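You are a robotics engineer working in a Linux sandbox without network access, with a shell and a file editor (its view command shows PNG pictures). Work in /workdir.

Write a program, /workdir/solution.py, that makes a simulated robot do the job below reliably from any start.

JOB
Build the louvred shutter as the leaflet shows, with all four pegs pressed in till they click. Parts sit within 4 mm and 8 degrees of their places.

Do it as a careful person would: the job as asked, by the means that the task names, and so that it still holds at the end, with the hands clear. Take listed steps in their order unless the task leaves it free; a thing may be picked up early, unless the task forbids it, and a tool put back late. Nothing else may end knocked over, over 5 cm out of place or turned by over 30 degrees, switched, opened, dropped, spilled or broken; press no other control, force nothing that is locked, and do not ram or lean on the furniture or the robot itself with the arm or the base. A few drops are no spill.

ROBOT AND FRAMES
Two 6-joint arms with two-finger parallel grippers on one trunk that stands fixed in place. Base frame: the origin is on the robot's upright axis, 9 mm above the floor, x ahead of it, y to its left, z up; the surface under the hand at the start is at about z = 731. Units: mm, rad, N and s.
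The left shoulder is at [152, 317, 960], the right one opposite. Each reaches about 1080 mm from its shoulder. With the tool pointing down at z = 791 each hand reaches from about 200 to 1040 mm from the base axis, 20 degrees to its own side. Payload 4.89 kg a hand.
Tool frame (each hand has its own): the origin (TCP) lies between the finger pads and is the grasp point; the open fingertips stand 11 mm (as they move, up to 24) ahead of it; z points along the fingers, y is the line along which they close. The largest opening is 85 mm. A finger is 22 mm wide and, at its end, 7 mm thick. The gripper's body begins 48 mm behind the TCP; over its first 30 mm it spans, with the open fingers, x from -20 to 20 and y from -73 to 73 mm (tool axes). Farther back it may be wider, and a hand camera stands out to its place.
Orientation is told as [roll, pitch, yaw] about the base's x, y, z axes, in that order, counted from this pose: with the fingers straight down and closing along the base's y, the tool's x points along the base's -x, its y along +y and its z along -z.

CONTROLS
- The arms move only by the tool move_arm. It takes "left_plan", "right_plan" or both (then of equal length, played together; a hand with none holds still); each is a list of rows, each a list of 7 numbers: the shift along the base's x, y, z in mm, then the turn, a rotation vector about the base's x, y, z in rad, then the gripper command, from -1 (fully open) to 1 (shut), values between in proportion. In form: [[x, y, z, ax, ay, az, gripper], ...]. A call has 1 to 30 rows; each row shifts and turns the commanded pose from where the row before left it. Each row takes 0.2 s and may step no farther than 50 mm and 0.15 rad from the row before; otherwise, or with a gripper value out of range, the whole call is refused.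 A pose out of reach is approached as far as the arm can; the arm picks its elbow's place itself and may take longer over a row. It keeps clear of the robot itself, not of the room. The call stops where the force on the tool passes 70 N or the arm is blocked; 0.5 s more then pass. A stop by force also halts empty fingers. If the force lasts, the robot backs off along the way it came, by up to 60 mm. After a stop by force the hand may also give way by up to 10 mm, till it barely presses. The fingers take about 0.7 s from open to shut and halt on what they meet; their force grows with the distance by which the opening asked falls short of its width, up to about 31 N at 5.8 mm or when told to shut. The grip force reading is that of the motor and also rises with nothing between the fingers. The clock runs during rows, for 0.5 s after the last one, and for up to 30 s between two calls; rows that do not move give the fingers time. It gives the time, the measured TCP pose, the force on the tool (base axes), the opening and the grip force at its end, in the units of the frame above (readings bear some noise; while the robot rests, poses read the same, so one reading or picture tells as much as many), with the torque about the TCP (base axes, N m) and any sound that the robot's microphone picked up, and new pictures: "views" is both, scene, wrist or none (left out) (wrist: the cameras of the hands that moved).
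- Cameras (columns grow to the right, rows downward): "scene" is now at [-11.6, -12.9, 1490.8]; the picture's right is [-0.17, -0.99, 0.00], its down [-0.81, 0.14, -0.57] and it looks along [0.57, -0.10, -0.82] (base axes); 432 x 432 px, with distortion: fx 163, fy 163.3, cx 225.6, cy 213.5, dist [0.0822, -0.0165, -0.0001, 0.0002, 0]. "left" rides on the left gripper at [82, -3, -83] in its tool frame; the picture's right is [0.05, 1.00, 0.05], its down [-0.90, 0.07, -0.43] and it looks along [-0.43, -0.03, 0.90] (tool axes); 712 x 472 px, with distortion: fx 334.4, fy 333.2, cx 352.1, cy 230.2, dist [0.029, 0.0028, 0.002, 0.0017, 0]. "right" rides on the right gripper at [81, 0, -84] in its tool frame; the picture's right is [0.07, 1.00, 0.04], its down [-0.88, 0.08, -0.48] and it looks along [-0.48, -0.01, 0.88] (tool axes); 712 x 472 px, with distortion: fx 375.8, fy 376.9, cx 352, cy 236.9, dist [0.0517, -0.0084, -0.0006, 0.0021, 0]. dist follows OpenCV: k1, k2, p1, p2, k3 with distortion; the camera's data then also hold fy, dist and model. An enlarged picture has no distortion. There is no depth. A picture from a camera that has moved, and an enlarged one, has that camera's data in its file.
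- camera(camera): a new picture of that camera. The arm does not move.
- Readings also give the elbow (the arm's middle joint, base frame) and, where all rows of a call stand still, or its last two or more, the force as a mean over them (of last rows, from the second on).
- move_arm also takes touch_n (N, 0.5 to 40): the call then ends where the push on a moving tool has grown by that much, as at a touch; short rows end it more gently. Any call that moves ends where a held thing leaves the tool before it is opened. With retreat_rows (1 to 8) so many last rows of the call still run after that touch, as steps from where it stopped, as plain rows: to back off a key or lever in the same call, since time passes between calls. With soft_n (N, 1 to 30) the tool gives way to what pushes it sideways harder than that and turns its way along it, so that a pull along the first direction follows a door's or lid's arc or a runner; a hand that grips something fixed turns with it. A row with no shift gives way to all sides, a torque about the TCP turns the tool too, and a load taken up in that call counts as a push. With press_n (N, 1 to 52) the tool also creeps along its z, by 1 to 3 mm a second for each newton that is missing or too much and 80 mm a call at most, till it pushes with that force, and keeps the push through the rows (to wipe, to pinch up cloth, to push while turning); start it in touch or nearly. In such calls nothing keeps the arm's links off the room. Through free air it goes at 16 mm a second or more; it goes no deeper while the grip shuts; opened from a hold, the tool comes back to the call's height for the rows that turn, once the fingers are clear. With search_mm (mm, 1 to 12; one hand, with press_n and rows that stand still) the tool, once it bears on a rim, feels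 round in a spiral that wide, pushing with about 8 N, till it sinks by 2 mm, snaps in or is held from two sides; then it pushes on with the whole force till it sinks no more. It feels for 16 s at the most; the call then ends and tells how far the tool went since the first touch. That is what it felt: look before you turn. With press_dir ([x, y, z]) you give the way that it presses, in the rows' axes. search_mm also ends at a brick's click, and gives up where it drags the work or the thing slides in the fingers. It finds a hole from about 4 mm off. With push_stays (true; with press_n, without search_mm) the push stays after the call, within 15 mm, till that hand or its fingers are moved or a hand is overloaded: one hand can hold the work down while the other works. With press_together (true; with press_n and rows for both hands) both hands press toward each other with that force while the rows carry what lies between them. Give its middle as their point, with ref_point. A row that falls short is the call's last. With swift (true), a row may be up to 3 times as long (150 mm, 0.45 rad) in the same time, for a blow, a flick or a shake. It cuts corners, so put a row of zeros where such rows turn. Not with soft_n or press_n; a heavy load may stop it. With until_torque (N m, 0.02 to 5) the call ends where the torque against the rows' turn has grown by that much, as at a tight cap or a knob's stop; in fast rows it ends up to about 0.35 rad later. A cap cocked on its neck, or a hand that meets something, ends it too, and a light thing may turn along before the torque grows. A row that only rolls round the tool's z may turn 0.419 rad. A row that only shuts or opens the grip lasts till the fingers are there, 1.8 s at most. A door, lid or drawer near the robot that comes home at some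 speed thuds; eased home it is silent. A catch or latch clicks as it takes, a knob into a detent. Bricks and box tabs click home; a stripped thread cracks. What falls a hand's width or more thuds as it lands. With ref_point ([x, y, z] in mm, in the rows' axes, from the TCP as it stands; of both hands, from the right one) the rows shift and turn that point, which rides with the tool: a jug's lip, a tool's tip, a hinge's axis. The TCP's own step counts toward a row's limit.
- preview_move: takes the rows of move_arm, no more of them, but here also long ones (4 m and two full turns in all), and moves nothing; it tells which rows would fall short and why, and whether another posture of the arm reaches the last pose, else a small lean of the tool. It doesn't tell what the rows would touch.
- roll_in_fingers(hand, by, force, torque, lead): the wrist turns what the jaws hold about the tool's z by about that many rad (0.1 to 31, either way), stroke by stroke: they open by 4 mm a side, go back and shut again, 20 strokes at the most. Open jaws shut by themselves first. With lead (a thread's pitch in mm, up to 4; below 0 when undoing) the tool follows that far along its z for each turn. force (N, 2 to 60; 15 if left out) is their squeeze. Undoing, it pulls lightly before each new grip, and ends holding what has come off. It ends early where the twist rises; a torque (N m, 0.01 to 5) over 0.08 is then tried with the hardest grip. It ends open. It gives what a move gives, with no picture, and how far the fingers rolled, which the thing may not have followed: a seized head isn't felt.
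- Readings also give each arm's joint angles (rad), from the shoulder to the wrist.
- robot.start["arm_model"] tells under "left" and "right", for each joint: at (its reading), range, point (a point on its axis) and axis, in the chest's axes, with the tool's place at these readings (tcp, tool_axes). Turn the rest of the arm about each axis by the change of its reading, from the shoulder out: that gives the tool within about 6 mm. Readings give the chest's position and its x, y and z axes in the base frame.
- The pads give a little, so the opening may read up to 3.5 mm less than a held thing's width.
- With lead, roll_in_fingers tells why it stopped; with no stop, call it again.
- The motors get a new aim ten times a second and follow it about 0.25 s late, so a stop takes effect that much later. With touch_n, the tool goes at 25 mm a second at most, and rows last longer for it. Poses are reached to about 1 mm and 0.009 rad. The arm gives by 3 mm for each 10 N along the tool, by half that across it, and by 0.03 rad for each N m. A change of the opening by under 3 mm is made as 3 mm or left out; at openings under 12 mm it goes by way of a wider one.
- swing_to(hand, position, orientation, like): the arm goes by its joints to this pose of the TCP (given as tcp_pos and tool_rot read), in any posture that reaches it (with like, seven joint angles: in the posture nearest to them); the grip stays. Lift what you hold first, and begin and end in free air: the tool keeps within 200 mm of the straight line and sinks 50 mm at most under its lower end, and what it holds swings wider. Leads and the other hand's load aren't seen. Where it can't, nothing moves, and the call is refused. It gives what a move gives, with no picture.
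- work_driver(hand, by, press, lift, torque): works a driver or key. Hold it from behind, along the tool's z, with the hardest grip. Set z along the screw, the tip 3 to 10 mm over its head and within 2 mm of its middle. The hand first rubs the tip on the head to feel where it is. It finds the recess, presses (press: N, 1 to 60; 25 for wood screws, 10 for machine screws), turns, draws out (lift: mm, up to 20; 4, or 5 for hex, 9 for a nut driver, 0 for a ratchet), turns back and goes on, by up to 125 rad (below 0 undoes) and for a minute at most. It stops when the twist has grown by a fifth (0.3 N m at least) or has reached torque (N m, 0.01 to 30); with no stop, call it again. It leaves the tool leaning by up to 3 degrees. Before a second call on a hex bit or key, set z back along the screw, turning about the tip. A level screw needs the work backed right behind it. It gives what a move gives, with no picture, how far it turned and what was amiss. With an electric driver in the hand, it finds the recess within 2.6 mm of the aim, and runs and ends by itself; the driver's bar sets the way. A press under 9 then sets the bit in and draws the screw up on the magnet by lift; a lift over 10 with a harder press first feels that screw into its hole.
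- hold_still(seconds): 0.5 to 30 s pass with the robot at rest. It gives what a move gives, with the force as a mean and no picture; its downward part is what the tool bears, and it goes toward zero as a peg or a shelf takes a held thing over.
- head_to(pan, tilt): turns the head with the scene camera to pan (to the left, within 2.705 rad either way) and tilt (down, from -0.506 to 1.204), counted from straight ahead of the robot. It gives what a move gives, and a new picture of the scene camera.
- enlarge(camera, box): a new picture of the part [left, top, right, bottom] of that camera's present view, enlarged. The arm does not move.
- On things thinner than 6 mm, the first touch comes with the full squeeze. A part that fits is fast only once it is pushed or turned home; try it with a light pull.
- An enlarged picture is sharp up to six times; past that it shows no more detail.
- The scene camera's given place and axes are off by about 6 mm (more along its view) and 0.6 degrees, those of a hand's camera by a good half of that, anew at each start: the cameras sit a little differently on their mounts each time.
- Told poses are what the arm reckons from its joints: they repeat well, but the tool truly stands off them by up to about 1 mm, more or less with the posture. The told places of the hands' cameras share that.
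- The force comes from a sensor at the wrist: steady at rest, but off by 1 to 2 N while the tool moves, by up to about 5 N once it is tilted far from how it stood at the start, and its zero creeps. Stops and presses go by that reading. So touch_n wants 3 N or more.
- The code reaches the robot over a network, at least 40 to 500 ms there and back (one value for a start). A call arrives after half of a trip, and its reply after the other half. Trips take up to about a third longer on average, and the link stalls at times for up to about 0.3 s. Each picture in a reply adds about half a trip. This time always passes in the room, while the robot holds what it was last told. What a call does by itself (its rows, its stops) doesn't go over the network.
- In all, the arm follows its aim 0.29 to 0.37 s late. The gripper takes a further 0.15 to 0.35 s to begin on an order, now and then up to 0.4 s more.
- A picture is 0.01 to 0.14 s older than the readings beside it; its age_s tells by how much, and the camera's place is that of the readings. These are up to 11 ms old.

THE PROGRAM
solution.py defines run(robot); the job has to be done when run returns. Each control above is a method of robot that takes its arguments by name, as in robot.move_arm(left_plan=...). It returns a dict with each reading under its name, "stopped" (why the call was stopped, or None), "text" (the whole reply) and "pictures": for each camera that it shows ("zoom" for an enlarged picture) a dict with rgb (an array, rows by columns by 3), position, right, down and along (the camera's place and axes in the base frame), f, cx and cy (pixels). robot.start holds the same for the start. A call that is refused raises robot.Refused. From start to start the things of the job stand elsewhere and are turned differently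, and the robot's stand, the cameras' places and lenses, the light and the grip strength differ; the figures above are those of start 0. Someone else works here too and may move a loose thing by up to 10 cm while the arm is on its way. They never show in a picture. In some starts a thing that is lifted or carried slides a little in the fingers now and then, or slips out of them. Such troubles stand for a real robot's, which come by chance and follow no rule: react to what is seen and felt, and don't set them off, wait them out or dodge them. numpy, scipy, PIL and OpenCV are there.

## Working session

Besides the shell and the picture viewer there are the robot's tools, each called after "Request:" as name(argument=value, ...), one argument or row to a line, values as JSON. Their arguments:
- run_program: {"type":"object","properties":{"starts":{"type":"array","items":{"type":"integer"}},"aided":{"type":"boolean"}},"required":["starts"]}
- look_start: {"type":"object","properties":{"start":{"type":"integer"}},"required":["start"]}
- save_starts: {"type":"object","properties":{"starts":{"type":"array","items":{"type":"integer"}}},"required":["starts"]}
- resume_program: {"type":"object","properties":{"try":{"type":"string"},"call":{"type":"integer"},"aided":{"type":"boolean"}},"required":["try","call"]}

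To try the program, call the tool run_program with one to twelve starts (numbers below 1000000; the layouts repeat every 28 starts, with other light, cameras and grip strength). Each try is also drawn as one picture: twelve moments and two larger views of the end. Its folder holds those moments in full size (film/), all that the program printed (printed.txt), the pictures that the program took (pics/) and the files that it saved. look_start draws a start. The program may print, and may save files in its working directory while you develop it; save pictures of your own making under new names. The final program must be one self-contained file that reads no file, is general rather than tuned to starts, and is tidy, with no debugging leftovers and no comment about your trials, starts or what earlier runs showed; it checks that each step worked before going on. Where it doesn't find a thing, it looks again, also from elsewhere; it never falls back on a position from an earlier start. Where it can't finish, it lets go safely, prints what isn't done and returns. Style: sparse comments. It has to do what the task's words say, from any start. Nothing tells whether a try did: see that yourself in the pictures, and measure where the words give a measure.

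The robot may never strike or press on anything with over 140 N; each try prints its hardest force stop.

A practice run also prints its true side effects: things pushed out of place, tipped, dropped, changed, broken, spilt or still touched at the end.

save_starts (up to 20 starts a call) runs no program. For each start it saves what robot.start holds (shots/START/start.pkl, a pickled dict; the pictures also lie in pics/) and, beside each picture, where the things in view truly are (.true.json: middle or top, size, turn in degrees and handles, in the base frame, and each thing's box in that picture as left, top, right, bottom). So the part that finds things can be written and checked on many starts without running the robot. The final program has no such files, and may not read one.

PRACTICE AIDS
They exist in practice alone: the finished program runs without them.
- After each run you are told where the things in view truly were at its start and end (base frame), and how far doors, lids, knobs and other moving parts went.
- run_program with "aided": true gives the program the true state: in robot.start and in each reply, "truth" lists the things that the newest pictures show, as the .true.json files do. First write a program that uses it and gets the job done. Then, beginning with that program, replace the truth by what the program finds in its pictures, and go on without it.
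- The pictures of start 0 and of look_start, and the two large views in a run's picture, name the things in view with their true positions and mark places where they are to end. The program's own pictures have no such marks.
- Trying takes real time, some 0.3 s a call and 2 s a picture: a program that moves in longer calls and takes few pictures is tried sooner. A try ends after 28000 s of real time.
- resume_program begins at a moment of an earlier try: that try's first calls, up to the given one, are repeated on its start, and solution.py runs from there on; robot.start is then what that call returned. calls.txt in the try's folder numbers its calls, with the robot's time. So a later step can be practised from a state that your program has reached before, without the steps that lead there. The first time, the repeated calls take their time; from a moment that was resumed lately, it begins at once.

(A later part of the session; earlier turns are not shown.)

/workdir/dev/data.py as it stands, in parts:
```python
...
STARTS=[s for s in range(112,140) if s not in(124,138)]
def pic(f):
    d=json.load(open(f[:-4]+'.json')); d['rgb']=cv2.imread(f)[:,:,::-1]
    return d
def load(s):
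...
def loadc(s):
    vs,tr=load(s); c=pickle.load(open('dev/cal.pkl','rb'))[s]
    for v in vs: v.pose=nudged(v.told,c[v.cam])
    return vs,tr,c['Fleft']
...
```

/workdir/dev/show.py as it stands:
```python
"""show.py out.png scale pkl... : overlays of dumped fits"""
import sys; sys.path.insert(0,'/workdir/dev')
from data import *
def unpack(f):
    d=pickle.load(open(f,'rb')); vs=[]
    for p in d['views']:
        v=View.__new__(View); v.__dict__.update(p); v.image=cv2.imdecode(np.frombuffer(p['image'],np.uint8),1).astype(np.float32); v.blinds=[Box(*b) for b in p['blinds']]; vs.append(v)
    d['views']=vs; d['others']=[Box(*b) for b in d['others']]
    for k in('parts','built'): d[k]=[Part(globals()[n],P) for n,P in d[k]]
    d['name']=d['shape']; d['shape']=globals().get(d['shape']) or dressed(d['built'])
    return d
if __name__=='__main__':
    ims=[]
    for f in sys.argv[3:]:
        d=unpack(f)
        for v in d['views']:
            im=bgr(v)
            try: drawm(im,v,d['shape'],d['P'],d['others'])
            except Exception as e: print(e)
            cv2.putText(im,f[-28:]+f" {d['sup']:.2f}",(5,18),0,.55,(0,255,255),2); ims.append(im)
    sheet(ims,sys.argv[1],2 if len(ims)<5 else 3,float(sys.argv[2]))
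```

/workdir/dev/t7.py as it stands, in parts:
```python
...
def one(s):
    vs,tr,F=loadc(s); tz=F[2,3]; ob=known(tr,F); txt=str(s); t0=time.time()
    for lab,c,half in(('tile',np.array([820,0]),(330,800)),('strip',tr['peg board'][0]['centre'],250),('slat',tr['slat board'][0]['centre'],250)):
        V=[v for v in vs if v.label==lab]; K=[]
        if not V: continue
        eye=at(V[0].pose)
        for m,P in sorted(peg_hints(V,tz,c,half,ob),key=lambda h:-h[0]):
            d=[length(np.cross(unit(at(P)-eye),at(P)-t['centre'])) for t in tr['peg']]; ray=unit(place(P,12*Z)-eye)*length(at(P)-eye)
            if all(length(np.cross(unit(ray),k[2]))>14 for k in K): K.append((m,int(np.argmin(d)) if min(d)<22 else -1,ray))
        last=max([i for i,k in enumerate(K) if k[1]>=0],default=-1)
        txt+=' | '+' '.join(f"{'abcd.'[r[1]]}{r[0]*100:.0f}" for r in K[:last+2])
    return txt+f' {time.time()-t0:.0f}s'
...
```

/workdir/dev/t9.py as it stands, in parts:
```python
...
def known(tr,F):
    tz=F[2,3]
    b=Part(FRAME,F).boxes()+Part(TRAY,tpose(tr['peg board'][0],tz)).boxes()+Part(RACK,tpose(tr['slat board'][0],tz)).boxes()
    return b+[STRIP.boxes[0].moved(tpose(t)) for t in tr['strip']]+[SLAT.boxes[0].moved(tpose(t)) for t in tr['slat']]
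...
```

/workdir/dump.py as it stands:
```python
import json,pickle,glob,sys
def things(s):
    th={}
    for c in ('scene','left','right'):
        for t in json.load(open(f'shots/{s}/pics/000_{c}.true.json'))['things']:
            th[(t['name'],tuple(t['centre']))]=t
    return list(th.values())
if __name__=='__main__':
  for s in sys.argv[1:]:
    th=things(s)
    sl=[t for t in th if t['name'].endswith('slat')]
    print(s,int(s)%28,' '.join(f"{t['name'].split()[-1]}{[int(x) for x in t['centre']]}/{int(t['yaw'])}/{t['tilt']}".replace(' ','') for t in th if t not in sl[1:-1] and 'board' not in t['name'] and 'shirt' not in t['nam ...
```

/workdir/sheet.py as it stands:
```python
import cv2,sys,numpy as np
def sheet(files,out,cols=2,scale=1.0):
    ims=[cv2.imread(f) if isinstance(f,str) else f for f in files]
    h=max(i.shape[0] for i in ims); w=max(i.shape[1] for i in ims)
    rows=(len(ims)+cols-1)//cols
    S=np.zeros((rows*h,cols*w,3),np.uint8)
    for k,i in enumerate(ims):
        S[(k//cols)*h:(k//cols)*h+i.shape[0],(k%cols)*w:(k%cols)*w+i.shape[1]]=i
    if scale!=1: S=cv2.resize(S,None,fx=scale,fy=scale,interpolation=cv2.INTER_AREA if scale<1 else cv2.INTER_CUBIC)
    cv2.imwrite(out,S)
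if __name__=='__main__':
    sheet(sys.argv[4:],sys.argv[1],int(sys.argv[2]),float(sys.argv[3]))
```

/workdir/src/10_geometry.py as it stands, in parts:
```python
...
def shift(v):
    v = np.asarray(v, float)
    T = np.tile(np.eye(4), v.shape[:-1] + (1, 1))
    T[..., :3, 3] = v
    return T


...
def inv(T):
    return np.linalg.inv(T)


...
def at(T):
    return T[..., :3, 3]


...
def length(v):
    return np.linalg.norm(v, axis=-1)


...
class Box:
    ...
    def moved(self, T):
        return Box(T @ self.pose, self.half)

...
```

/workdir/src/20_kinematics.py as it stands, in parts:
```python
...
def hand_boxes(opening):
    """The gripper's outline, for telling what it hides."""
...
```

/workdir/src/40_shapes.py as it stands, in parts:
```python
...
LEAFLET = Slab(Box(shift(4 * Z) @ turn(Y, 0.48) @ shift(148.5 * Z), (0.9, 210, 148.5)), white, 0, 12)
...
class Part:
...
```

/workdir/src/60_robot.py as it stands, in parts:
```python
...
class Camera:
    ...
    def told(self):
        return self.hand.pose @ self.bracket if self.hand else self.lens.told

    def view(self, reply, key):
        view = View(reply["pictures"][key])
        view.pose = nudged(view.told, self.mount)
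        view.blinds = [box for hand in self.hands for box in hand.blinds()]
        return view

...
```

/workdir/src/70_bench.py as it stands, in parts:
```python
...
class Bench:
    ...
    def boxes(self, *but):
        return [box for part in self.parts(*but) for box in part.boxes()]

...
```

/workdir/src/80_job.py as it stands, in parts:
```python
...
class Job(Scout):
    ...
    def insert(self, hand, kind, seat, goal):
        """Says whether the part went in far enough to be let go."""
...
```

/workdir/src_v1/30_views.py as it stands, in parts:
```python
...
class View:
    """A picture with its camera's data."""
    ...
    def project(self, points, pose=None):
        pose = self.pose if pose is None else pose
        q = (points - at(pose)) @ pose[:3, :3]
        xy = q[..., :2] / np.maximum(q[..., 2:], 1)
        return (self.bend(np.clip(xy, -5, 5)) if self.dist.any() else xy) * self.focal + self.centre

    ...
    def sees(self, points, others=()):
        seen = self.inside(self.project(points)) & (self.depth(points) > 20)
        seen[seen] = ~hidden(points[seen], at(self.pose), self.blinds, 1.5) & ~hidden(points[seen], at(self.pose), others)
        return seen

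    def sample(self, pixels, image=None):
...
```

```bash
cd /workdir && sed -n 304,350p runs/017_start14/log.txt | cut -c1-150 | grep -v "follow_frame\|  !" ; grep "confirm_peg" runs/017_start14/log.txt | cut -c1-140 | head; python - <<'E'
import pickle,glob
d=pickle.load(open('runs/017_start14/f424_confirm_peg.pkl','rb'))
for t in d['truth']: print({k:v for k,v in t.items() if k in('name','centre','yaw','tilt','size')})
E
python dump.py 14 | cut -c1-200 | head -30
```

```text
[802 1746s r2272] fill DONE 13
[872 1895s r2438]   fit confirm_peg PEG 0.69 d [24.   1.8 -0.2] r[-0.3 -2.2 -0. ] true [ 0.2 -0.7 -0.5]
[872 1895s r2438] find PEG missing 0 [1076 -249  752]
[872 1895s r2438] SETBACK plan_pick no peg can be gripped
[878 1905s r2450]   fit sitting PEG 0.27 d [ 0.6 -0.6 23.9] r[-6.2  2.9 -0. ] true [155.1  29.4 -54.3]
[942 2035s r2597]   fit confirm_peg PEG 0.25 d [20.6  4.6  1.3] r[-4.9  3.6 -0. ] 
[969 2093s r2657] find PEG missing 1 
[969 2093s r2657] SETBACK plan_pick no peg was found
[975 2105s r2669]   fit sitting PEG 0.21 d [ 0.8 -0.2 19.1] r[-0.2  0.5 -0. ] true [  -1.6 -191.   -18.4]
[982 2122s r2686]   fit confirm_peg PEG 0.63 d [  2.3   3.3 -22.3] r[ 5.9 -2.1  0. ] true [134.1  -4.6  11.5]
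[1051 2270s r2839]   fit confirm_peg PEG 0.55 d [24.6  1.9 -0.5] r[ 0.2 -9.6  0. ] true [-2.1 -0.8 -0.2]
[1051 2270s r2839] find PEG missing 0 [1077 -249  750]
[1051 2270s r2840] plan_pick right [1076.5 -248.8  750. ] grasp 65 [21.7  0.  25.1] w16 tilt 30 cam [-0.3 -0.8 -0.4]
[1053 2278s r2846]   fit pick PEG 0.62 d [ 0.3 -0.3 -4. ] r[-1.6 -2.7  0. ] true [2.1 0.4 3.7]
[1055 2283s r2850] feel left [ 0.3  0.2 -0.8] F[-0.5  2.   3. ]
[1056 2284s r2851] jaws right 0 -> 16.0 at [1061.4 -262.9  773. ] tilt 33 cam [-0.3 -0.8 -0.5]
[1058 2286s r2854]   fit check_hold PEG 0.97 d [ 0.7 -0.1 -0.1] r[-0.7 -4.4 -0. ] true [ 1.5 -0.8  3.6]
[1060 2293s r2864]   fit check_hold PEG 0.78 d [ 0.1 -0.1  0.5] r[-0.6  4.6  0. ] true [ 1.  -0.6  3.1]
[1061 2293s r2865]   fit hole_over STRIP 0.92 d [-0.3 -0.  -0.1] r[-0.2  0.  -0. ] true [-0.4  0.7  0.3]
[1063 2297s r2876] feel left [ -0.1   0.4 -15.3] F[-1.6  0.8  1.3] load [100.7  95.8  70.4]
[1063 2297s r2876] SETBACK bring the peg did not go in
[1067 2301s r2887]   fit check_hold PEG 0.93 d [ 0.8 -0.2  0.2] r[ 0.3 -5.5  0. ] true [0.7 0.  3.5]
[1069 2306s r2894]   fit measure_hold PEG 0.93 d [-4.7 -0.2 12.9] r[ 0.6 12.   0.7] true [-0.3 -0.3  1.3]
[1069 2306s r2894]   fit measure_hold PEG 0.99 d [-0.1 -0.  -0. ] r[-0.1  0.2  0. ] true [-0.3 -0.2  1.3]
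[1074 2327s r2920]   fit check_hold PEG 0.99 d [ 0.4  0.  -0.3] r[-0.1  0.  -0. ] true [-0.5  0.1  1.3]
[1075 2327s r2921]   fit hole_over STRIP 0.97 d [-0.   0.2  0.3] r[ 1.4 -0.1 -0. ] true [-1.   0.2  0.3]
[1077 2330s r2933] feel left [-0.1 -0.3 -0.8] F[ 1.4  2.  -1. ] load [100.8  96.6  61.9]
[1078 2332s r2938] jaws right 23 -> 22.2 at [ 999.  -128.5  826.9] tilt 60 cam [0.2 0.5 0.9]
[1083 2339s r2946]   fit sitting PEG 0.75 d [ 1.1  1.1 10.6] r[-0.1  1.  -0. ] true [-0.9  0.1  1.6]
[1085 2347s r2956] feel left [  0.4  -0.  -12.8] F[ 0.3  0.9 -0.2]
[1086 2351s r2974] play PRESS [1005.6 -111.1  838. ] F[-13.1  -1.9  51.2] op 0.0 {'stopped': None, 'heard': 'snap'}
[1088 2354s r2989] fill DONE 14
[1089 2359s r2994] end
[332 678s r993]   fit confirm_peg PEG 0.91 d [  2.4   1.3 -21.8] r[ 1.8 -6.   0. ] true [-1.6  0.3  1.8]
[336 686s r1003]   fit confirm_peg PEG 0.93 d [  3.    0.5 -22.7] r[ 0.1 -7.5  0. ] true [-1.1  0.1  1.4]
[424 876s r1222]   fit confirm_peg PEG 0.70 d [29.6  1.6  1.5] r[ 0.3 -9.   0. ] true [-0.5 -0.9 -0.5]
[628 1347s r1812]   fit confirm_peg PEG 0.32 d [19.6  5.2  2.6] r[-0.7 -2.6 -0. ] 
[638 1369s r1835]   fit confirm_peg PEG 0.28 d [16.1  1.5  1.5] r[ 5.2 -9.3 -0. ] 
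[738 1590s r2069]   fit confirm_peg PEG 0.51 d [31.8  2.2 -0.4] r[-0.2 -0.6 -0. ] true [-8.1 -0.8 -0.1]
[766 1660s r2132]   fit confirm_peg PEG 0.79 d [23.9  0.9  0.2] r[-0.2  3.2  0. ] true [-0.2  0.7  1.4]
[872 1895s r2438]   fit confirm_peg PEG 0.69 d [24.   1.8 -0.2] r[-0.3 -2.2 -0. ] true [ 0.2 -0.7 -0.5]
[942 2035s r2597]   fit confirm_peg PEG 0.25 d [20.6  4.6  1.3] r[-4.9  3.6 -0. ] 
[982 2122s r2686]   fit confirm_peg PEG 0.63 d [  2.3   3.3 -22.3] r[ 5.9 -2.1  0. ] true [134.1  -4.6  11.5]
{'name': 'white shutter frame', 'centre': [886.0, -43.0, 767.0], 'size': [320.0, 240.0, 46.0], 'yaw': -72.0, 'tilt': 0}
{'name': 'teal slat', 'centre': [863.0, 30.0, 767.0], 'size': [6.0, 176.0, 40.0], 'yaw': -72.0, 'tilt': 37}
{'name': 'teal slat', 'centre': [855.0, 58.0, 767.0], 'size': [6.0, 176.0, 40.0], 'yaw': 108.0, 'tilt': 37}
{'name': 'teal slat', 'centre': [918.0, -142.0, 767.0], 'size': [6.0, 176.0, 40.0], 'yaw': 108.0, 'tilt': 37}
{'name': 'teal slat', 'centre': [882.0, -28.0, 767.0], 'size': [6.0, 176.0, 40.0], 'yaw': 108.0, 'tilt': 37}
{'name': 'teal slat', 'centre': [871.0, 1.0, 767.0], 'size': [6.0, 176.0, 40.0], 'yaw': 108.0, 'tilt': 37}
{'name': 'teal slat', 'centre': [890.0, -56.0, 767.0], 'size': [6.0, 176.0, 40.0], 'yaw': 108.0, 'tilt': 37}
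{'name': 'teal slat', 'centre': [909.0, -113.0, 767.0], 'size': [6.0, 176.0, 40.0], 'yaw': 108.0, 'tilt': 37}
{'name': 'teal slat', 'centre': [899.0, -85.0, 767.0], 'size': [6.0, 176.0, 40.0], 'yaw': 108.0, 'tilt': 37}
{'name': 'white cover strip', 'centre': [795.0, -73.0, 792.0], 'size': [270.0, 40.0, 12.0], 'yaw': -73.0, 'tilt': 0}
{'name': 'white cover strip', 'centre': [978.0, -14.0, 792.0], 'size': [270.0, 40.0, 12.0], 'yaw': -72.0, 'tilt': 0}
{'name': 'wooden peg', 'centre': [1076.0, -248.0, 752.0], 'size': [16.0, 16.0, 38.0], 'yaw': 61.0, 'tilt': 90}
{'name': 'peg board', 'centre': [902.0, -337.0, 762.0], 'size': [200.0, 290.0, 36.0], 'yaw': -77.0, 'tilt': 0}
{'name': 'folded red t-shirt', 'centre': [622.0, 682.0, 776.0], 'size': [189.0, 229.0, 21.0], 'yaw': -76.0, 'tilt': 0}
{'name': 'folded red t-shirt', 'centre': [634.0, 677.0, 754.0], 'size': [189.0, 229.0, 21.0], 'yaw': -78.0, 'tilt': 0}
{'name': 'pink wrapped soap', 'centre': [839.0, 658.0, 754.0], 'size': [36.0, 58.0, 20.0], 'yaw': -120.0, 'tilt': 0}
14 14 frame[886,-42,767]/-72/0 slat[755,416,774]/99/0 slat[794,167,774]/99/0 strip[892,-247,768]/-163/0 strip[900,-329,768]/-167/0 peg[981,-458,752]/-158/90 peg[885,-397,776]/125/0 peg[944,-384,776]/1
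```

```bash
cd /workdir && sed -n 205,270p runs/017_start4/log.txt | cut -c1-150 | grep -v "  !"
```

```text
[330 642s r927]   fit sitting PEG 0.92 d [-0.6  0.8 14.7] r[ 0.  -0.1  0. ] true [ 0.9 -1.   2.7]
[332 647s r934] feel left [ -0.5   0.4 -19. ] F[-0.3  0.7  2.2]
[333 650s r952] play PRESS [ 896.5 -251.   831.2] F[-9.  -2.2 52.7] op 0.0 {'stopped': None, 'heard': 'snap'}
[335 654s r965] fill DONE 12
[335 654s r969] plan_pick right [ 608.8 -644.9  769.1] grasp 10 [ 0.   0.  31.3] w16 tilt 0 cam [-0.3 -1.   0. ]
[337 661s r976]   fit pick PEG 0.91 d [ 0.6 -0.  -0.2] r[ 0.9  3.9 -0. ] true [0.4 0.6 0.1]
[339 665s r980] feel left [-0.2 -0.4 -0.7] F[ 0.1 -0.3  1.1]
[340 667s r981] jaws right 0 -> 16.1 at [ 607.8 -647.   800.8] tilt 4 cam [-0.3 -1.  -0.1]
[342 669s r985]   fit check_hold PEG 0.97 d [-0.2 -0.3 -0.2] r[0.  0.4 0. ] true [1.  0.  0.9]
[345 679s r999]   fit check_hold PEG 0.98 d [ 0.  -0.  -0.2] r[0. 0. 0.] true [0.4 0.2 0.5]
[346 679s r1000]   fit follow_frame WORK 0.87 d [-0.3 -0.1  0.1] r[-0.  0.  0.] 
[346 679s r1000]   fit hole_over STRIP 0.85 d [0.2 0.1 0. ] r[-0. -0. -0.] true [-0.2 -0.2 -0.3]
[348 682s r1013] feel left [-0.2 -0.  -6.7] F[ 1.2 -0.2 -4.7] load [100.4 -96.5  62.1]
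[349 684s r1018] jaws right 23 -> 22.8 at [ 639.6 -375.6  832.1] tilt 0 cam [0.8 0.7 0. ]
[352 688s r1022]   fit follow_frame WORK 0.78 d [-0.3 -0.2 -0.1] r[-0.  0. -0.] 
[352 688s r1022] SETBACK travel no free way for the arm
[354 691s r1026]   fit follow_frame WORK 0.77 d [0.1 0.4 0.1] r[-0.  -0.  -0.1] 
[356 694s r1030]   fit follow_frame WORK 0.77 d [ 0.2 -0.5 -0.3] r[-0.  -0.   0.1] 
[358 697s r1033]   fit sitting PEG 0.90 d [-0.8  1.6 10.1] r[-0.7 -1.3  0. ] true [ 1.8 -1.9  4.6]
[360 702s r1039] feel left [ -0.4   0.3 -16.5] F[ 0.8 -0.1  0.1]
[361 706s r1059] play PRESS [ 643.8 -375.4  829.8] F[-10.2  -0.2  53. ] op 0.0 {'stopped': None, 'heard': 'snap'}
[363 709s r1073] fill DONE 13
[377 739s r1112]   fit confirm_peg PEG 0.92 d [23.3  1.2 -0.4] r[-0.1  1.8 -0. ] true [ 0.2 -1.1  0.4]
[377 739s r1112] find PEG missing 0 [ 566 -369  746]
[377 739s r1114] plan_pick right [ 566.2 -368.9  746.2] grasp 102 [ 17.7   0.  -12. ] w8 tilt 0 cam [-0.9  0.4 -0. ]
[379 744s r1118]   fit pick PEG 0.90 d [ 0.  -0.1 -0.2] r[ 0.6 -0.1 -0. ] true [-0.2  1.2  0.5]
[381 748s r1122] feel left [0.1 0.2 0.4] F[ 0.3 -0.2  0.5]
[382 750s r1123] jaws right 0 -> 7.6 at [ 555.  -363.7  763.6] tilt 0 cam [-0.9  0.4 -0. ]
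[383 751s r1129] plan_handover [650.    0.  867.5] r[-29.7 -63.7 -51.3] (np.int64(15), np.int64(18))
[388 767s r1150]   fit measure_hold PEG 0.94 d [-0.7  0.4 -8.7] r[-11.5 -12.3   0. ] true [-0.2  0.5  0.1]
[388 767s r1150]   fit measure_hold PEG 0.00 d [ 0. -0. -0.] r[-0.  0.  0.] true [-0.2  0.5  0.1]
[390 772s r1157] feel left [-1.  -1.1  0.2] F[ 0.1  1.2 -0.9]
[391 774s r1159] jaws left 0 -> 16.1 at [639.8  27.2 886.8] tilt 42 cam [ 0.9 -0.4  0.3]
[392 776s r1161] jaws right 18 -> 18.4 at [659.7 -14.4 878.6] tilt 23 cam [ 0.5 -0.8 -0.4]
[394 777s r1164]   fit check_hold PEG 0.94 d [-0.3 -0.4 -0.3] r[-0.8 -1.   0. ] true [0.2 0.1 0.4]
[394 777s r1168] plan_handover [650.    0.  867.5] r[ -57.6  -46.5 -163.7] (np.int64(17), np.int64(106))
[400 800s r1200]   fit measure_hold PEG 0.95 d [  3.5 -13.8  -1.8] r[-15.5  -4.9  -0.3] true [ 0.5  0.  -0. ]
[400 800s r1200]   fit measure_hold PEG 0.93 d [-0.   0.1  0. ] r[ 0.2  0.1 -0. ] true [ 0.5 -0.1 -0. ]
[402 805s r1207] feel left [-0.9 -0.8  1. ] F[-0.9 -0.9  2.4]
[403 807s r1209] jaws right 0 -> 7.6 at [644.4 -18.6 871.6] tilt 46 cam [-0.6 -0.6 -0.6]
[404 808s r1211] jaws left 26 -> 25.5 at [660.4  17.  895.3] tilt 28 cam [-1.  -0.2  0. ]
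[405 810s r1216] plan_handover [650.    0.  867.5] r[-34.9 -34.1 -84.3] (np.int64(0), np.int64(12))
[410 824s r1235]   fit measure_hold PEG 0.89 d [-0.3 -0.3 -9.1] r[ 0.5 16.6 -0. ] true [-0.3  0.2  0. ]
[410 824s r1235]   fit measure_hold PEG 0.00 d [-0.  0.  0.] r[-0. -0.  0.] true [-0.3  0.2  0. ]
[412 830s r1242] feel left [ 1.  -0.2  0.3] F[ 0.1  1.4 -1.3]
[413 831s r1244] jaws left 0 -> 16.1 at [650.2  23.8 889.7] tilt 54 cam [-0.   0.6 -0.8]
[414 833s r1246] jaws right 18 -> 18.4 at [650.4 -19.9 873.2] tilt 38 cam [ 0.  -0.8 -0.6]
[416 834s r1248]   fit check_hold PEG 0.95 d [-0.1  0.1 -0.2] r[-0.4 -0.8  0. ] true [ 0.5 -0.   0.9]
[419 844s r1262]   fit follow_frame WORK 0.71 d [ 0.4  0.2 -0.3] r[ 0.  -0.1 -0. ] 
[422 853s r1273] feel left [0.  0.2 0.9] F[0.1 0.  0.4]
[423 854s r1281] jaws right 0 -> 23.9 at [ 813.6 -173.8  792.7] tilt 0 cam [-0.9  0.3  0. ]
[424 857s r1317] feel left [-1.  -0.5 -0.4] F[3.2 1.1 0.3]
[425 859s r1324] jaws right 36 -> 35.6 at [ 773.9 -179.   792.8] tilt 0 cam [-0.9  0.3 -0. ]
[426 861s r1326] haul FRAME [-39.5  -6.    0. ] -> [-38.5  -5.5   0. ]
[426 861s r1326] SETBACK bring the peg's place is out of reach
[430 874s r1345]   fit follow_frame WORK 0.76 d [-0.   3.6  1. ] r[-0.  -0.   1.5] 
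[431 874s r1346]   fit check_hold PEG 0.96 d [ 0.  -0.2  0.6] r[-0.2 -0.3 -0. ] true [0.4 0.1 0.2]
[433 878s r1353]   fit measure_hold PEG 0.94 d [13.3 -0.1  2.8] r[ -0.2 -16.5  -0. ] true [ 0.1  0.  -0.4]
[433 878s r1353]   fit measure_hold PEG 0.96 d [ 0.1  0.  -0.1] r[-0.  -0.4 -0. ] true [-0.1  0.  -0.3]
[434 882s r1362] plan_handover [650.    0.  867.5] r[-21.2  21.7  87.7] (np.int64(0), np.int64(107))
[439 902s r1392]   fit measure_hold PEG 0.96 d [-12.9   0.5   0.7] r[-0.1 17.3 -0.1] true [-0.6 -0.1  0.4]
```

```bash
cd /workdir && export OMP_NUM_THREADS=1 OPENBLAS_NUM_THREADS=1 && R=runs/017_start14; ls $R/pics | wc -l; ls $R/pics | sed -n '150,156p'; sed -n '325,345p' $R/calls.txt | cut -c1-100; cat src/30_views.py | head -64; python dev/show.py v/a.png 0.7 $R/f424_confirm_peg.pkl $R/f628_confirm_peg.pkl $R/f766_confirm_peg.pkl
```

```text
884
1073_right.png
1075_right.json
1075_right.png
1077_right.json
1077_right.png
1079_right.json
1079_right.png
325 661.0 s camera
326 666.4 s move_arm
327 669.9 s move_arm
328 670.1 s camera
329 673.5 s move_arm
330 673.7 s enlarge
331 677.8 s move_arm
332 678.0 s enlarge
333 681.6 s move_arm
334 681.8 s enlarge
335 686.0 s move_arm
336 686.1 s enlarge
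337 689.8 s move_arm
338 689.9 s enlarge
339 690.1 s enlarge
340 690.4 s enlarge
341 690.6 s enlarge
342 699.4 s move_arm
343 699.5 s enlarge
344 703.0 s move_arm
345 707.0 s move_arm
# ---------------------------------------------------------------- pictures

class View:
    """A picture with its camera's data."""

    def __init__(self, picture):
        self.image = np.asarray(picture["rgb"], np.float32)
        u, _, v = np.linalg.svd(np.stack([picture[k] for k in ("right", "down", "along")], 1))
        self.told = shift(picture["position"])
        self.told[:3, :3] = u @ v
        self.pose = self.told
        self.focal = np.array([picture["f"], picture.get("fy", picture["f"])], float)
        self.centre = np.array([picture["cx"], picture["cy"]], float)
        self.dist = np.array(picture.get("dist", np.zeros(5)), float)
        self.size = np.array(self.image.shape[1::-1])
        self.blinds = []

    def bend(self, xy):
        k1, k2, p1, p2 = self.dist[:4]
        x, y = xy[..., 0], xy[..., 1]
        r = np.minimum(x * x + y * y, 3.0)
        gain = 1 + k1 * r + k2 * r * r
        return np.stack([x * gain + 2 * p1 * x * y + p2 * (r + 2 * x * x),
                         y * gain + p1 * (r + 2 * y * y) + 2 * p2 * x * y], -1)

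    def depth(self, points):
        return (points - at(self.pose)) @ self.pose[:3, 2]

    def project(self, points, pose=None):
        pose = self.pose if pose is None else pose
        q = (points - at(pose)) @ pose[:3, :3]
        xy = q[..., :2] / np.maximum(q[..., 2:], 1)
        return (self.bend(np.clip(xy, -5, 5)) if self.dist.any() else xy) * self.focal + self.centre

    def ray(self, pixels):
        bent = (np.asarray(pixels, float) - self.centre) / self.focal
        xy = bent
        for _ in range(6):
            xy = xy + bent - self.bend(xy)
        return unit(np.concatenate([xy, np.ones_like(xy[..., :1])], -1) @ self.pose[:3, :3].T)

    def on_level(self, pixels, z):
        d = self.ray(pixels)
        return at(self.pose) + d * ((z - self.pose[2, 3]) / np.minimum(d[..., 2], -1e-3))[..., None]

    def pixel_mm(self, point):
        return max(self.depth(point), 20) / self.focal[0]

    def inside(self, pixels, margin=2):
        return ((pixels >= margin) & (pixels <= self.size - 1 - margin)).all(-1)

    def sees(self, points, others=()):
        seen = self.inside(self.project(points)) & (self.depth(points) > 20)
        seen[seen] = ~hidden(points[seen], at(self.pose), self.blinds, 1.5) & ~hidden(points[seen], at(self.pose), others)
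        return seen

    def sample(self, pixels, image=None):
        image = self.image if image is None else image
        flat = np.asarray(pixels, np.float32).reshape(-1, 2)
        padded = np.concatenate([flat, np.zeros((1024 - len(flat) % 1024, 2), np.float32)]).reshape(-1, 1024, 2)
        values = cv2.remap(image, padded, None, cv2.INTER_LINEAR, borderMode=cv2.BORDER_REPLICATE)
        return values.reshape((-1,) + image.shape[2:])[:len(flat)].reshape(np.shape(pixels)[:-1] + image.shape[2:])
```

View /workdir/v/a.png

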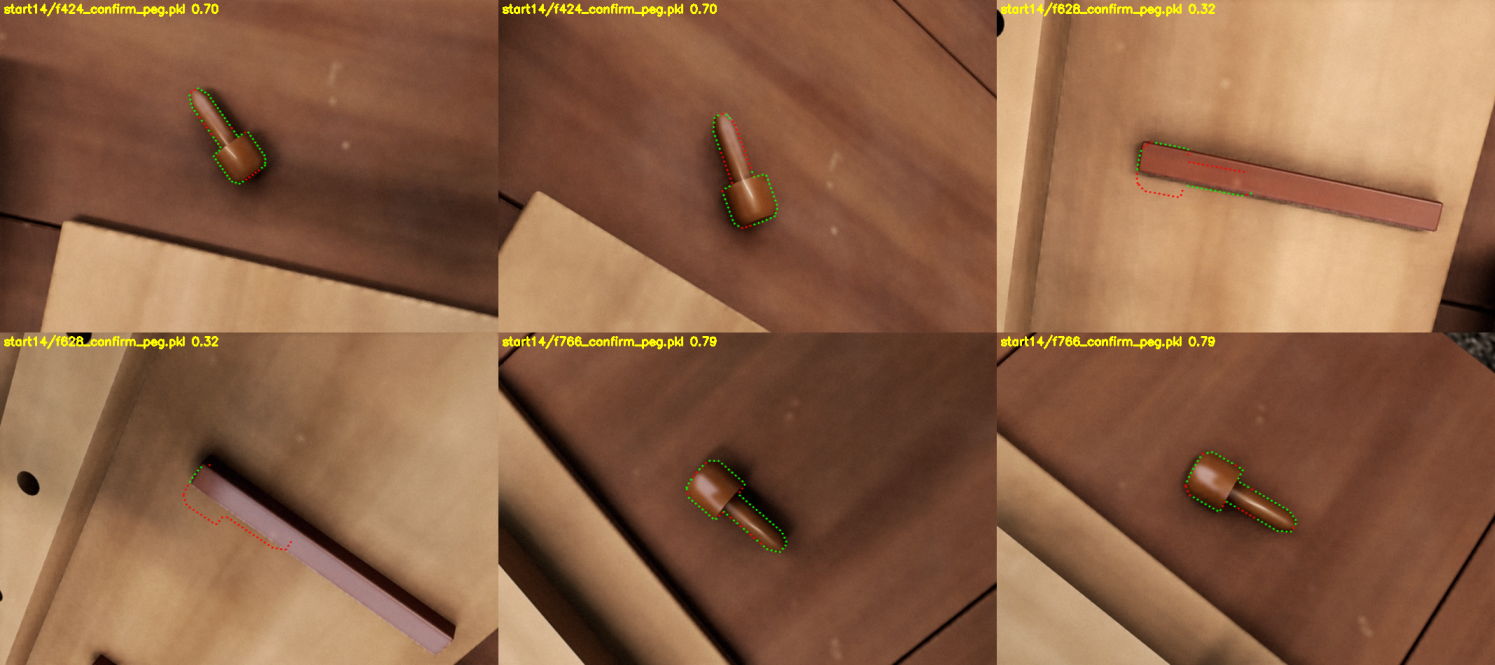

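```bash
cd /workdir && R=runs/017_start14; ls $R/pics | grep png | sort -n | awk -F_ '$1>=326 && $1<=426' | tr '\n' ' '; python - <<'E'
import cv2,glob
from sheet import sheet
R='runs/017_start14/pics/'
fs=[glob.glob(R+f'{n}_*.png')[0] for n in (328,340)]
sheet([cv2.imread(f) for f in fs],'v/a.png',2,1)
E
```

```text
328_left.png 330_left.png 332_right.png 343_left.png 345_left.png 347_left.png 349_left.png 352_left.png 358_left.png 360_left.png 369_left.png 372_right.png 374_zoom.png 377_zoom.png 379_zoom.png 381_zoom.png 383_zoom.png 384_zoom.png 385_zoom.png 386_zoom.png 388_zoom.png 391_right.png 393_right.png 396_right.png 398_right.png 400_right.png 402_right.png 404_right.png 406_right.png 408_right.png 410_right.png 412_right.png 414_right.png 418_left.png 420_left.png 422_left.png 424_left.png 426_left.png Traceback (most recent call last):
  File "<stdin>", line 4, in <module>
IndexError: list index out of range
```

View /workdir/v/a.png

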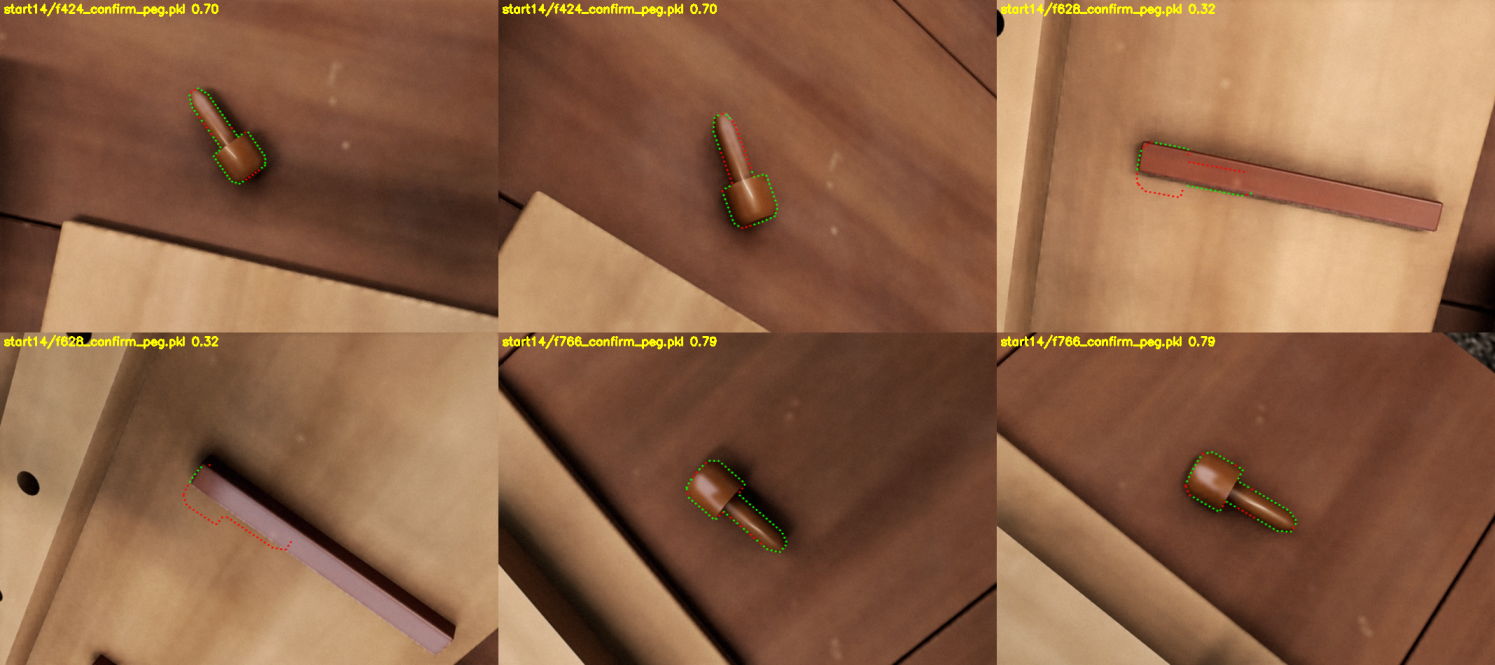

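```bash
cd /workdir && R=runs/017_start14; cat $R/pics/374_zoom.json | tr -d ' \n' | cut -c1-400; echo; cat > dev/rp.py <<'E'
"""pictures of a run by call number"""
import sys; sys.path.insert(0,'/workdir/dev')
from show import *
def runpics(R):
    calls=[l.split() for l in open(R+'/calls.txt')]
    ns=[int(c[0]) for c in calls if len(c)>3 and c[3] in('camera','enlarge','head_to')]
    fs=sorted(glob.glob(R+'/pics/*.png'),key=lambda f:int(os.path.basename(f).split('_')[0]))[3:]
    return dict(zip(ns,fs))
E
python - <<'E'
import sys; sys.path.insert(0,'dev')
from rp import *
p=runpics('runs/017_start14'); print(len(p),[(n,p[n][-13:]) for n in p if 325<n<345])
sheet([cv2.imread(p[n]) for n in (328,340)],'v/a.png',2,1)
E
```

```text
{"position":[871.2,-405.0,1015.0],"right":[0.992,-0.1125,0.0569],"down":[-0.1183,-0.9867,0.1113],"along":[0.0437,-0.1172,-0.9921],"f":956.6,"cx":368.1,"cy":386.1,"age_s":0.093}

439 [(328, '372_right.png'), (330, '/374_zoom.png'), (332, '/377_zoom.png'), (334, '/379_zoom.png'), (336, '/381_zoom.png'), (338, '/383_zoom.png'), (339, '/384_zoom.png'), (340, '/385_zoom.png'), (341, '/386_zoom.png'), (343, '/388_zoom.png')]
```

View /workdir/v/a.png

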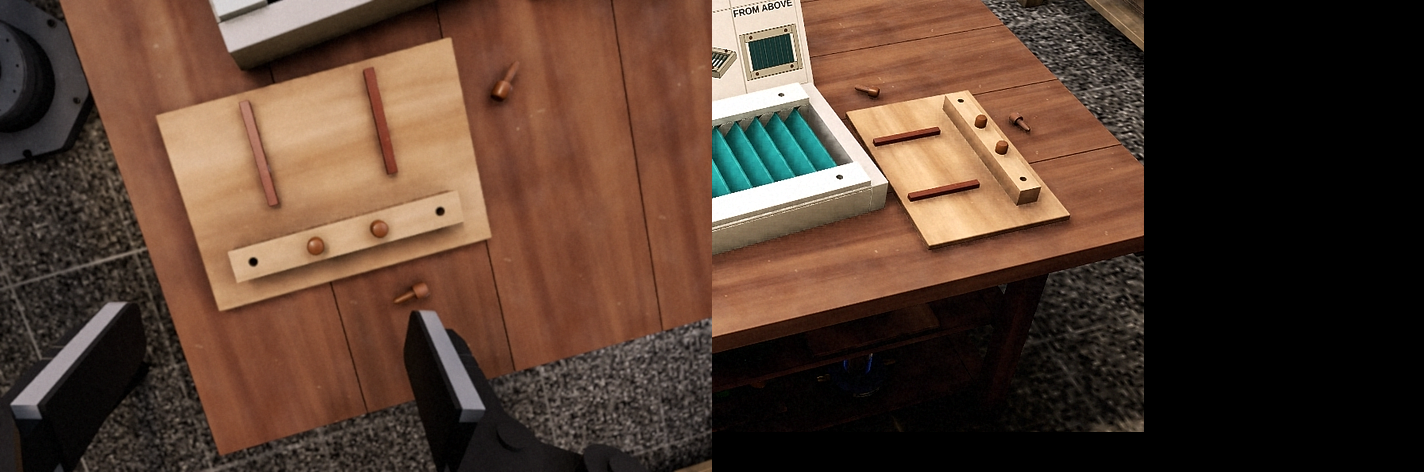

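```bash
cd /workdir && grep -l peg_hints dev/*.py; cat dev/t11.py | cut -c1-260; cat dev/mkworlds.py | cut -c1-260; sed -n 1,157p src/10_geometry.py | grep -A3 "^def \|^class \|^import\|^from" | grep "^def \|^class \|^import\|^from\|\"\"\""
```

```text
dev/t7.py
from data import *
from t9 import known
import time
from multiprocessing import Pool
G=pickle.load(open('dev/pegs.pkl','rb'))
def one(s):
    vs,tr,F=loadc(s); tz=F[2,3]; ob=known(tr,F); txt=str(s); t0=time.time(); rng=np.random.default_rng(s)
    for t,Pt in zip(tr['peg'],G[s]):
        c=np.array(t['centre'])
        zs=[v for v in vs if v.label in('peg','peg2') and length(v.project(c)-v.size/2)<60]
        for v in zs:
            g=c+rng.uniform(-1,1,3)*(10,10,4)+(10*Z if t['tilt']<45 else 0)
            P,m=peg_close_up(v,g,25,ob); 
            if P is None: txt+=' none'; continue
            e=length(np.cross(unit(c-at(v.pose)),at(P)-at(Pt))); a=np.degrees(np.arccos(np.clip(P[:3,2]@Pt[:3,2],-1,1)))
            txt+=f' {m*100:.0f}'+(f'({e:.0f},{a:.0f})' if e>1.5 or a>12 else '')
        if zs:
            neg=[peg_close_up(zs[0],c+turn(Z,a)[:3,0]*48,18,ob+[Box(shift(q['centre']),(18,18,18)) for q in tr['peg']])[1] for a in(0,1.6,3.1,4.7)]
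            txt+=f' [{max(neg)*100:.0f}] |'
    return txt+f' {time.time()-t0:.0f}s'
if __name__=='__main__':
    for r in Pool(2).map(one,STARTS): print(r)
from data import *
import dump
G=pickle.load(open('dev/pegs.pkl','rb')); W={}
for s in STARTS:
    vs,tr,F=loadc(s); tz=tr['frame'][0]['centre'][2]-23; lv=[v for v in vs if v.label=='leaf']
    c=sweep(lv,LEAFLET,yaws(tz,4,80),np.r_[F[:2,3]+[200,0],tz+130],200,10,block=100,apart=60)
    P,sup=best_fit(lv,LEAFLET,[x[1] for x in c[:2]],(20,20,2,1e-3,.01,.06),20,Part(FRAME,F).boxes())
    W[s%28]=dict(F=tpose(tr['frame'][0],tz),tray=tpose(tr['peg board'][0],tz),rack=tpose(tr['slat board'][0],tz),leaf=P,slat=[tpose(t) for t in tr['slat']],strip=[tpose(t) for t in tr['strip']],peg=G[s])
    for i,t in enumerate(tr['strip']):
        if t['tilt']>2:
            V=[v for v in vs if v.label in('strip','strip2')]; Q,su=best_fit(V,STRIP,[tpose(t)@turn(X,np.radians(k*t['tilt'])) for k in(-1,1)],(2,2,2,.05,.03,.03),4); W[s%28]['strip'][i]=Q; print('tipped',s,t['tilt'],su,inv(W[s%28]['tray'])@Q)
    print(s,round(sup,2),end='; ')
pickle.dump(W,open('dev/worlds.pkl','wb'))
import contextlib
import itertools
import cv2
import numpy as np
from scipy import ndimage
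from scipy.optimize import linear_sum_assignment
from scipy.spatial.transform import Rotation
class Setback(Exception):
    """A step did not work and may be tried again."""
class OutOfSight(Setback):
    """No hand's camera can be brought to bear on a place."""
class GiveUp(Exception):
    """The job cannot be finished."""
def unit(v):
def shift(v):
def turn(axis, angle=1.0):
def flat_pose(position, yaw):
def axes_pose(position, x, z):
    """A pose with the given z axis and its x axis as near to x as can be."""
def inv(T):
def place(T, points):
def at(T):
def heading(v):
def length(v):
def step_between(A, B):
    """Shift and rotation vector, in base axes, that lead from pose A to pose B."""
def stepped(T, move, rotation):
    """T shifted, and turned about its own origin, in base axes."""
def nudged(T, d):
def headings(z, step, span=360, about=0.0):
def grid(*ranges):
class Box:
def hidden(points, eye, boxes, grow=-0.2):
def clearance(points, radii, boxes):
    """Least gap between spheres (the last axis but one lists them) and boxes."""
```

```bash
cd /workdir && export OMP_NUM_THREADS=1 OPENBLAS_NUM_THREADS=1 && cat > dev/t14.py <<'E'
from rp import *
from t9 import known
import time,re
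from multiprocessing import Pool
W=pickle.load(open('dev/worlds.pkl','rb'))
if 'specks' not in globals():
  def specks(view, centre, half, others):
    """Gives (merit, point) of small things that stand out from an even surface, whatever their colour."""
    ground = centre + np.stack(np.meshgrid(*(np.arange(-h, h, 2.0) for h in np.ones(2) * half), 0.0), -1)[:, :, 0]
    seen = ndimage.binary_erosion(view.sees(ground, others), iterations=2)
    image = view.sample(view.project(ground))[tuple(ndimage.distance_transform_edt(~seen, return_indices=True)[1])]
    odd = length(np.log((image + 20) / (cv2.medianBlur(image.astype(np.uint8), 25) + 20.0)))
    odd = np.minimum(ndimage.median_filter(odd, 5), 0.5) * seen
    near, far = (ndimage.gaussian_filter(odd, s) / np.maximum(ndimage.gaussian_filter(1.0 * seen, s), least) for s, least in ((3, 1), (12, 0.01)))
    merit = (near - 2 * far) / (near + 0.3)
    peaks = (merit == ndimage.maximum_filter(merit, 15)) & (merit > 0.03)
    return list(zip(merit[peaks], ground[peaks]))
def report(found,pegs):
    found=sorted(found,key=lambda f:-f[0]); txt=''
    for p in pegs:
        r=[m for m,q in found if length((q-p)[:2])<22]; txt+=f' {r[0]*100:.0f}' if r else ' --'
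    return txt+' | '+' '.join(f'{m*100:.0f}' for m,q in found if all(length((q-p)[:2])>22 for p in pegs))[:26]
def one(s):
    if isinstance(s,int):
        vs,tr,F=loadc(s); tz=F[2,3]; ob=known(tr,F)+Part(LEAFLET,W[s%28]['leaf']).boxes(); vs=[v for v in vs if v.label=='tile']
        pegs=[np.array(t['centre']) for t in tr['peg'] if t['tilt']>45]; c=np.array((830,F[1,3],tz+8)); half=(330,800)
        ob+=[Box(shift(t['centre']),(8,8,19)) for t in tr['peg'] if t['tilt']<45]
    else:
        fs=sorted(glob.glob(s+'/f*_confirm_peg.pkl'),key=lambda f:int(re.search(r'/f(\d+)_',f)[1]))
        if not fs: return None
        d=unpack(fs[0]); n=int(re.search(r'/f(\d+)_',fs[0])[1]); p=runpics(s); f=[p[k] for k in p if k<n and 'zoom' not in p[k]][-1]
        v=View(pic(f)); v0=View(pic(s+'/pics/000_'+f.split('_')[-1])); tz=d['table']; w=W[int(s.split('start')[1])%28]
        ob=[b for q in d['parts'] for b in q.boxes()]; dz=at(d['parts'][0].pose)-at(w['F'])
        h=d['hands'][f.endswith('right.png')][0]; dv=d['views'][-1]
        if length(at(dv.told)-at(h))<150: v.pose=v.told@inv(dv.told)@dv.pose; v.blinds=[b.moved(v.told@inv(dv.told)@h) for b in hand_boxes(85)]
        vs=[v]; pegs=[at(P)+dz for P in w['peg'] if P[2,2]<.7 and v.sees((at(P)+dz)[None],ob)[0]]; c=np.r_[(at(w['tray'])+dz)[:2],tz+8]; half=300
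        ob+=[Box(shift(at(P)+dz),(8,8,19)) for P in w['peg'] if P[2,2]>.7]
    t0=time.time(); found=[f for v in vs for f in specks(v,c,half,ob)]
    return f'{str(s)[-11:]}'+report(found,pegs)+f'  {time.time()-t0:.0f}s'
if __name__=='__main__':
    for r in Pool(2).map(one,STARTS+sorted(glob.glob('runs/01[4-9]_*'))):
        if r: print(r)
E
cd dev && time python t14.py
```

```text
112 14 -- | 13 8 8 6 6 6 5 3  1s
113 7 -- | 15 14 13 12 8 7 5 5 4 4 4   1s
114 -- -- | 13 13 11 6 5 5 5 4 3 3  1s
115 -- -- | 8 6 5 4 3 3 3  1s
116 -- 3 | 13 9 7 6 6 6 5 4 4 4 4 3 3  1s
117 -- 10 | 9 6 5 5 5 5 5 4 4 3 3  1s
118 -- -- | 13 12 11 10 8 6 4 4 4 4  1s
119 11 5 | 11 8 5 5 5 4 4 3  1s
120 -- -- | 13 11 9 8 7 7 6 6 5 4 3 3  1s
121 10 -- | 10 8 8 7 6 5 4 4 3 3 3 3  1s
122 6 10 | 11 10 8 8 7 6 6 6 4  1s
123 14 12 | 12 12 8 7 6 5 4 4 3 3  1s
125 8 -- | 9 7 7 6 5 5 5 4 4 3  1s
126 13 4 | 9 7 7 5 4 3  1s
127 11 -- | 17 15 14 13 10 10 10 9 7 7  1s
128 14 -- | 11 10 10 9 8 7 5 5 5 5 4  1s
129 -- 11 | 17 7 6 6 4 4  1s
130 -- -- | 8 6 6 5 4 4 4 4 3 3 3 3  1s
131 7 -- | 5 3 3  1s
132 15 15 | 12 9 8 7 5 4 4 3 3  1s
133 -- 16 | 9 9 8 7 6 5 5 5 5 4 3  1s
134 -- -- | 6 6 5 4 4 4 3 3 3  1s
135 -- 5 | 9 7 7 4 4 4 3  1s
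136 -- -- | 22 12 9 9 8 7 4 4 3  1s
137 16 13 | 17 10 7 6 6 5 5 4 4 4 3 3  1s
139 -- 5 | 18 16 11 9 8 8 8 7 5 4 3  1s
/014_start2 4 |   0s
/017_start0 13 -- | 9 9 8  0s
/017_start1 10 -- |   0s
017_start14 -- 15 |   0s
017_start15 -- |   0s
017_start16 |   0s
017_start18 -- -- | 6  0s
/017_start4 -- 10 | 7 4  0s
/017_start6 7 | 4  0s
017_start65 13 -- |   0s
real	0m14.395s
user	0m24.924s
sys	0m1.562s
```

```bash
cd /workdir/dev && export OMP_NUM_THREADS=1 OPENBLAS_NUM_THREADS=1 && cat > t15.py <<'E'
import t14
from t14 import *
ims=[]
def sp(view, centre, half, others):
    ground = centre + np.stack(np.meshgrid(*(np.arange(-h, h, 2.0) for h in np.ones(2) * half), 0.0), -1)[:, :, 0]
    seen = ndimage.binary_erosion(view.sees(ground, others), iterations=2)
    raw=view.sample(view.project(ground))
    image = raw[tuple(ndimage.distance_transform_edt(~seen, return_indices=True)[1])]
    odd = length(np.log((image + 20) / (cv2.medianBlur(image.astype(np.uint8), 25) + 20.0)))
    odd = np.minimum(ndimage.median_filter(odd, 5), 0.5) * seen
    ims.append(np.concatenate([(raw*(.5+.5*seen[...,None]))[...,::-1],np.repeat(odd[...,None]*500,3,-1)],0).astype(np.uint8))
    return []
t14.specks=sp
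for s in (0,14,15,18,4): one(f'runs/017_start{s}')
sheet(ims,'v/a.png',5,1)
E
python t15.py
```

```text
(no output)
```

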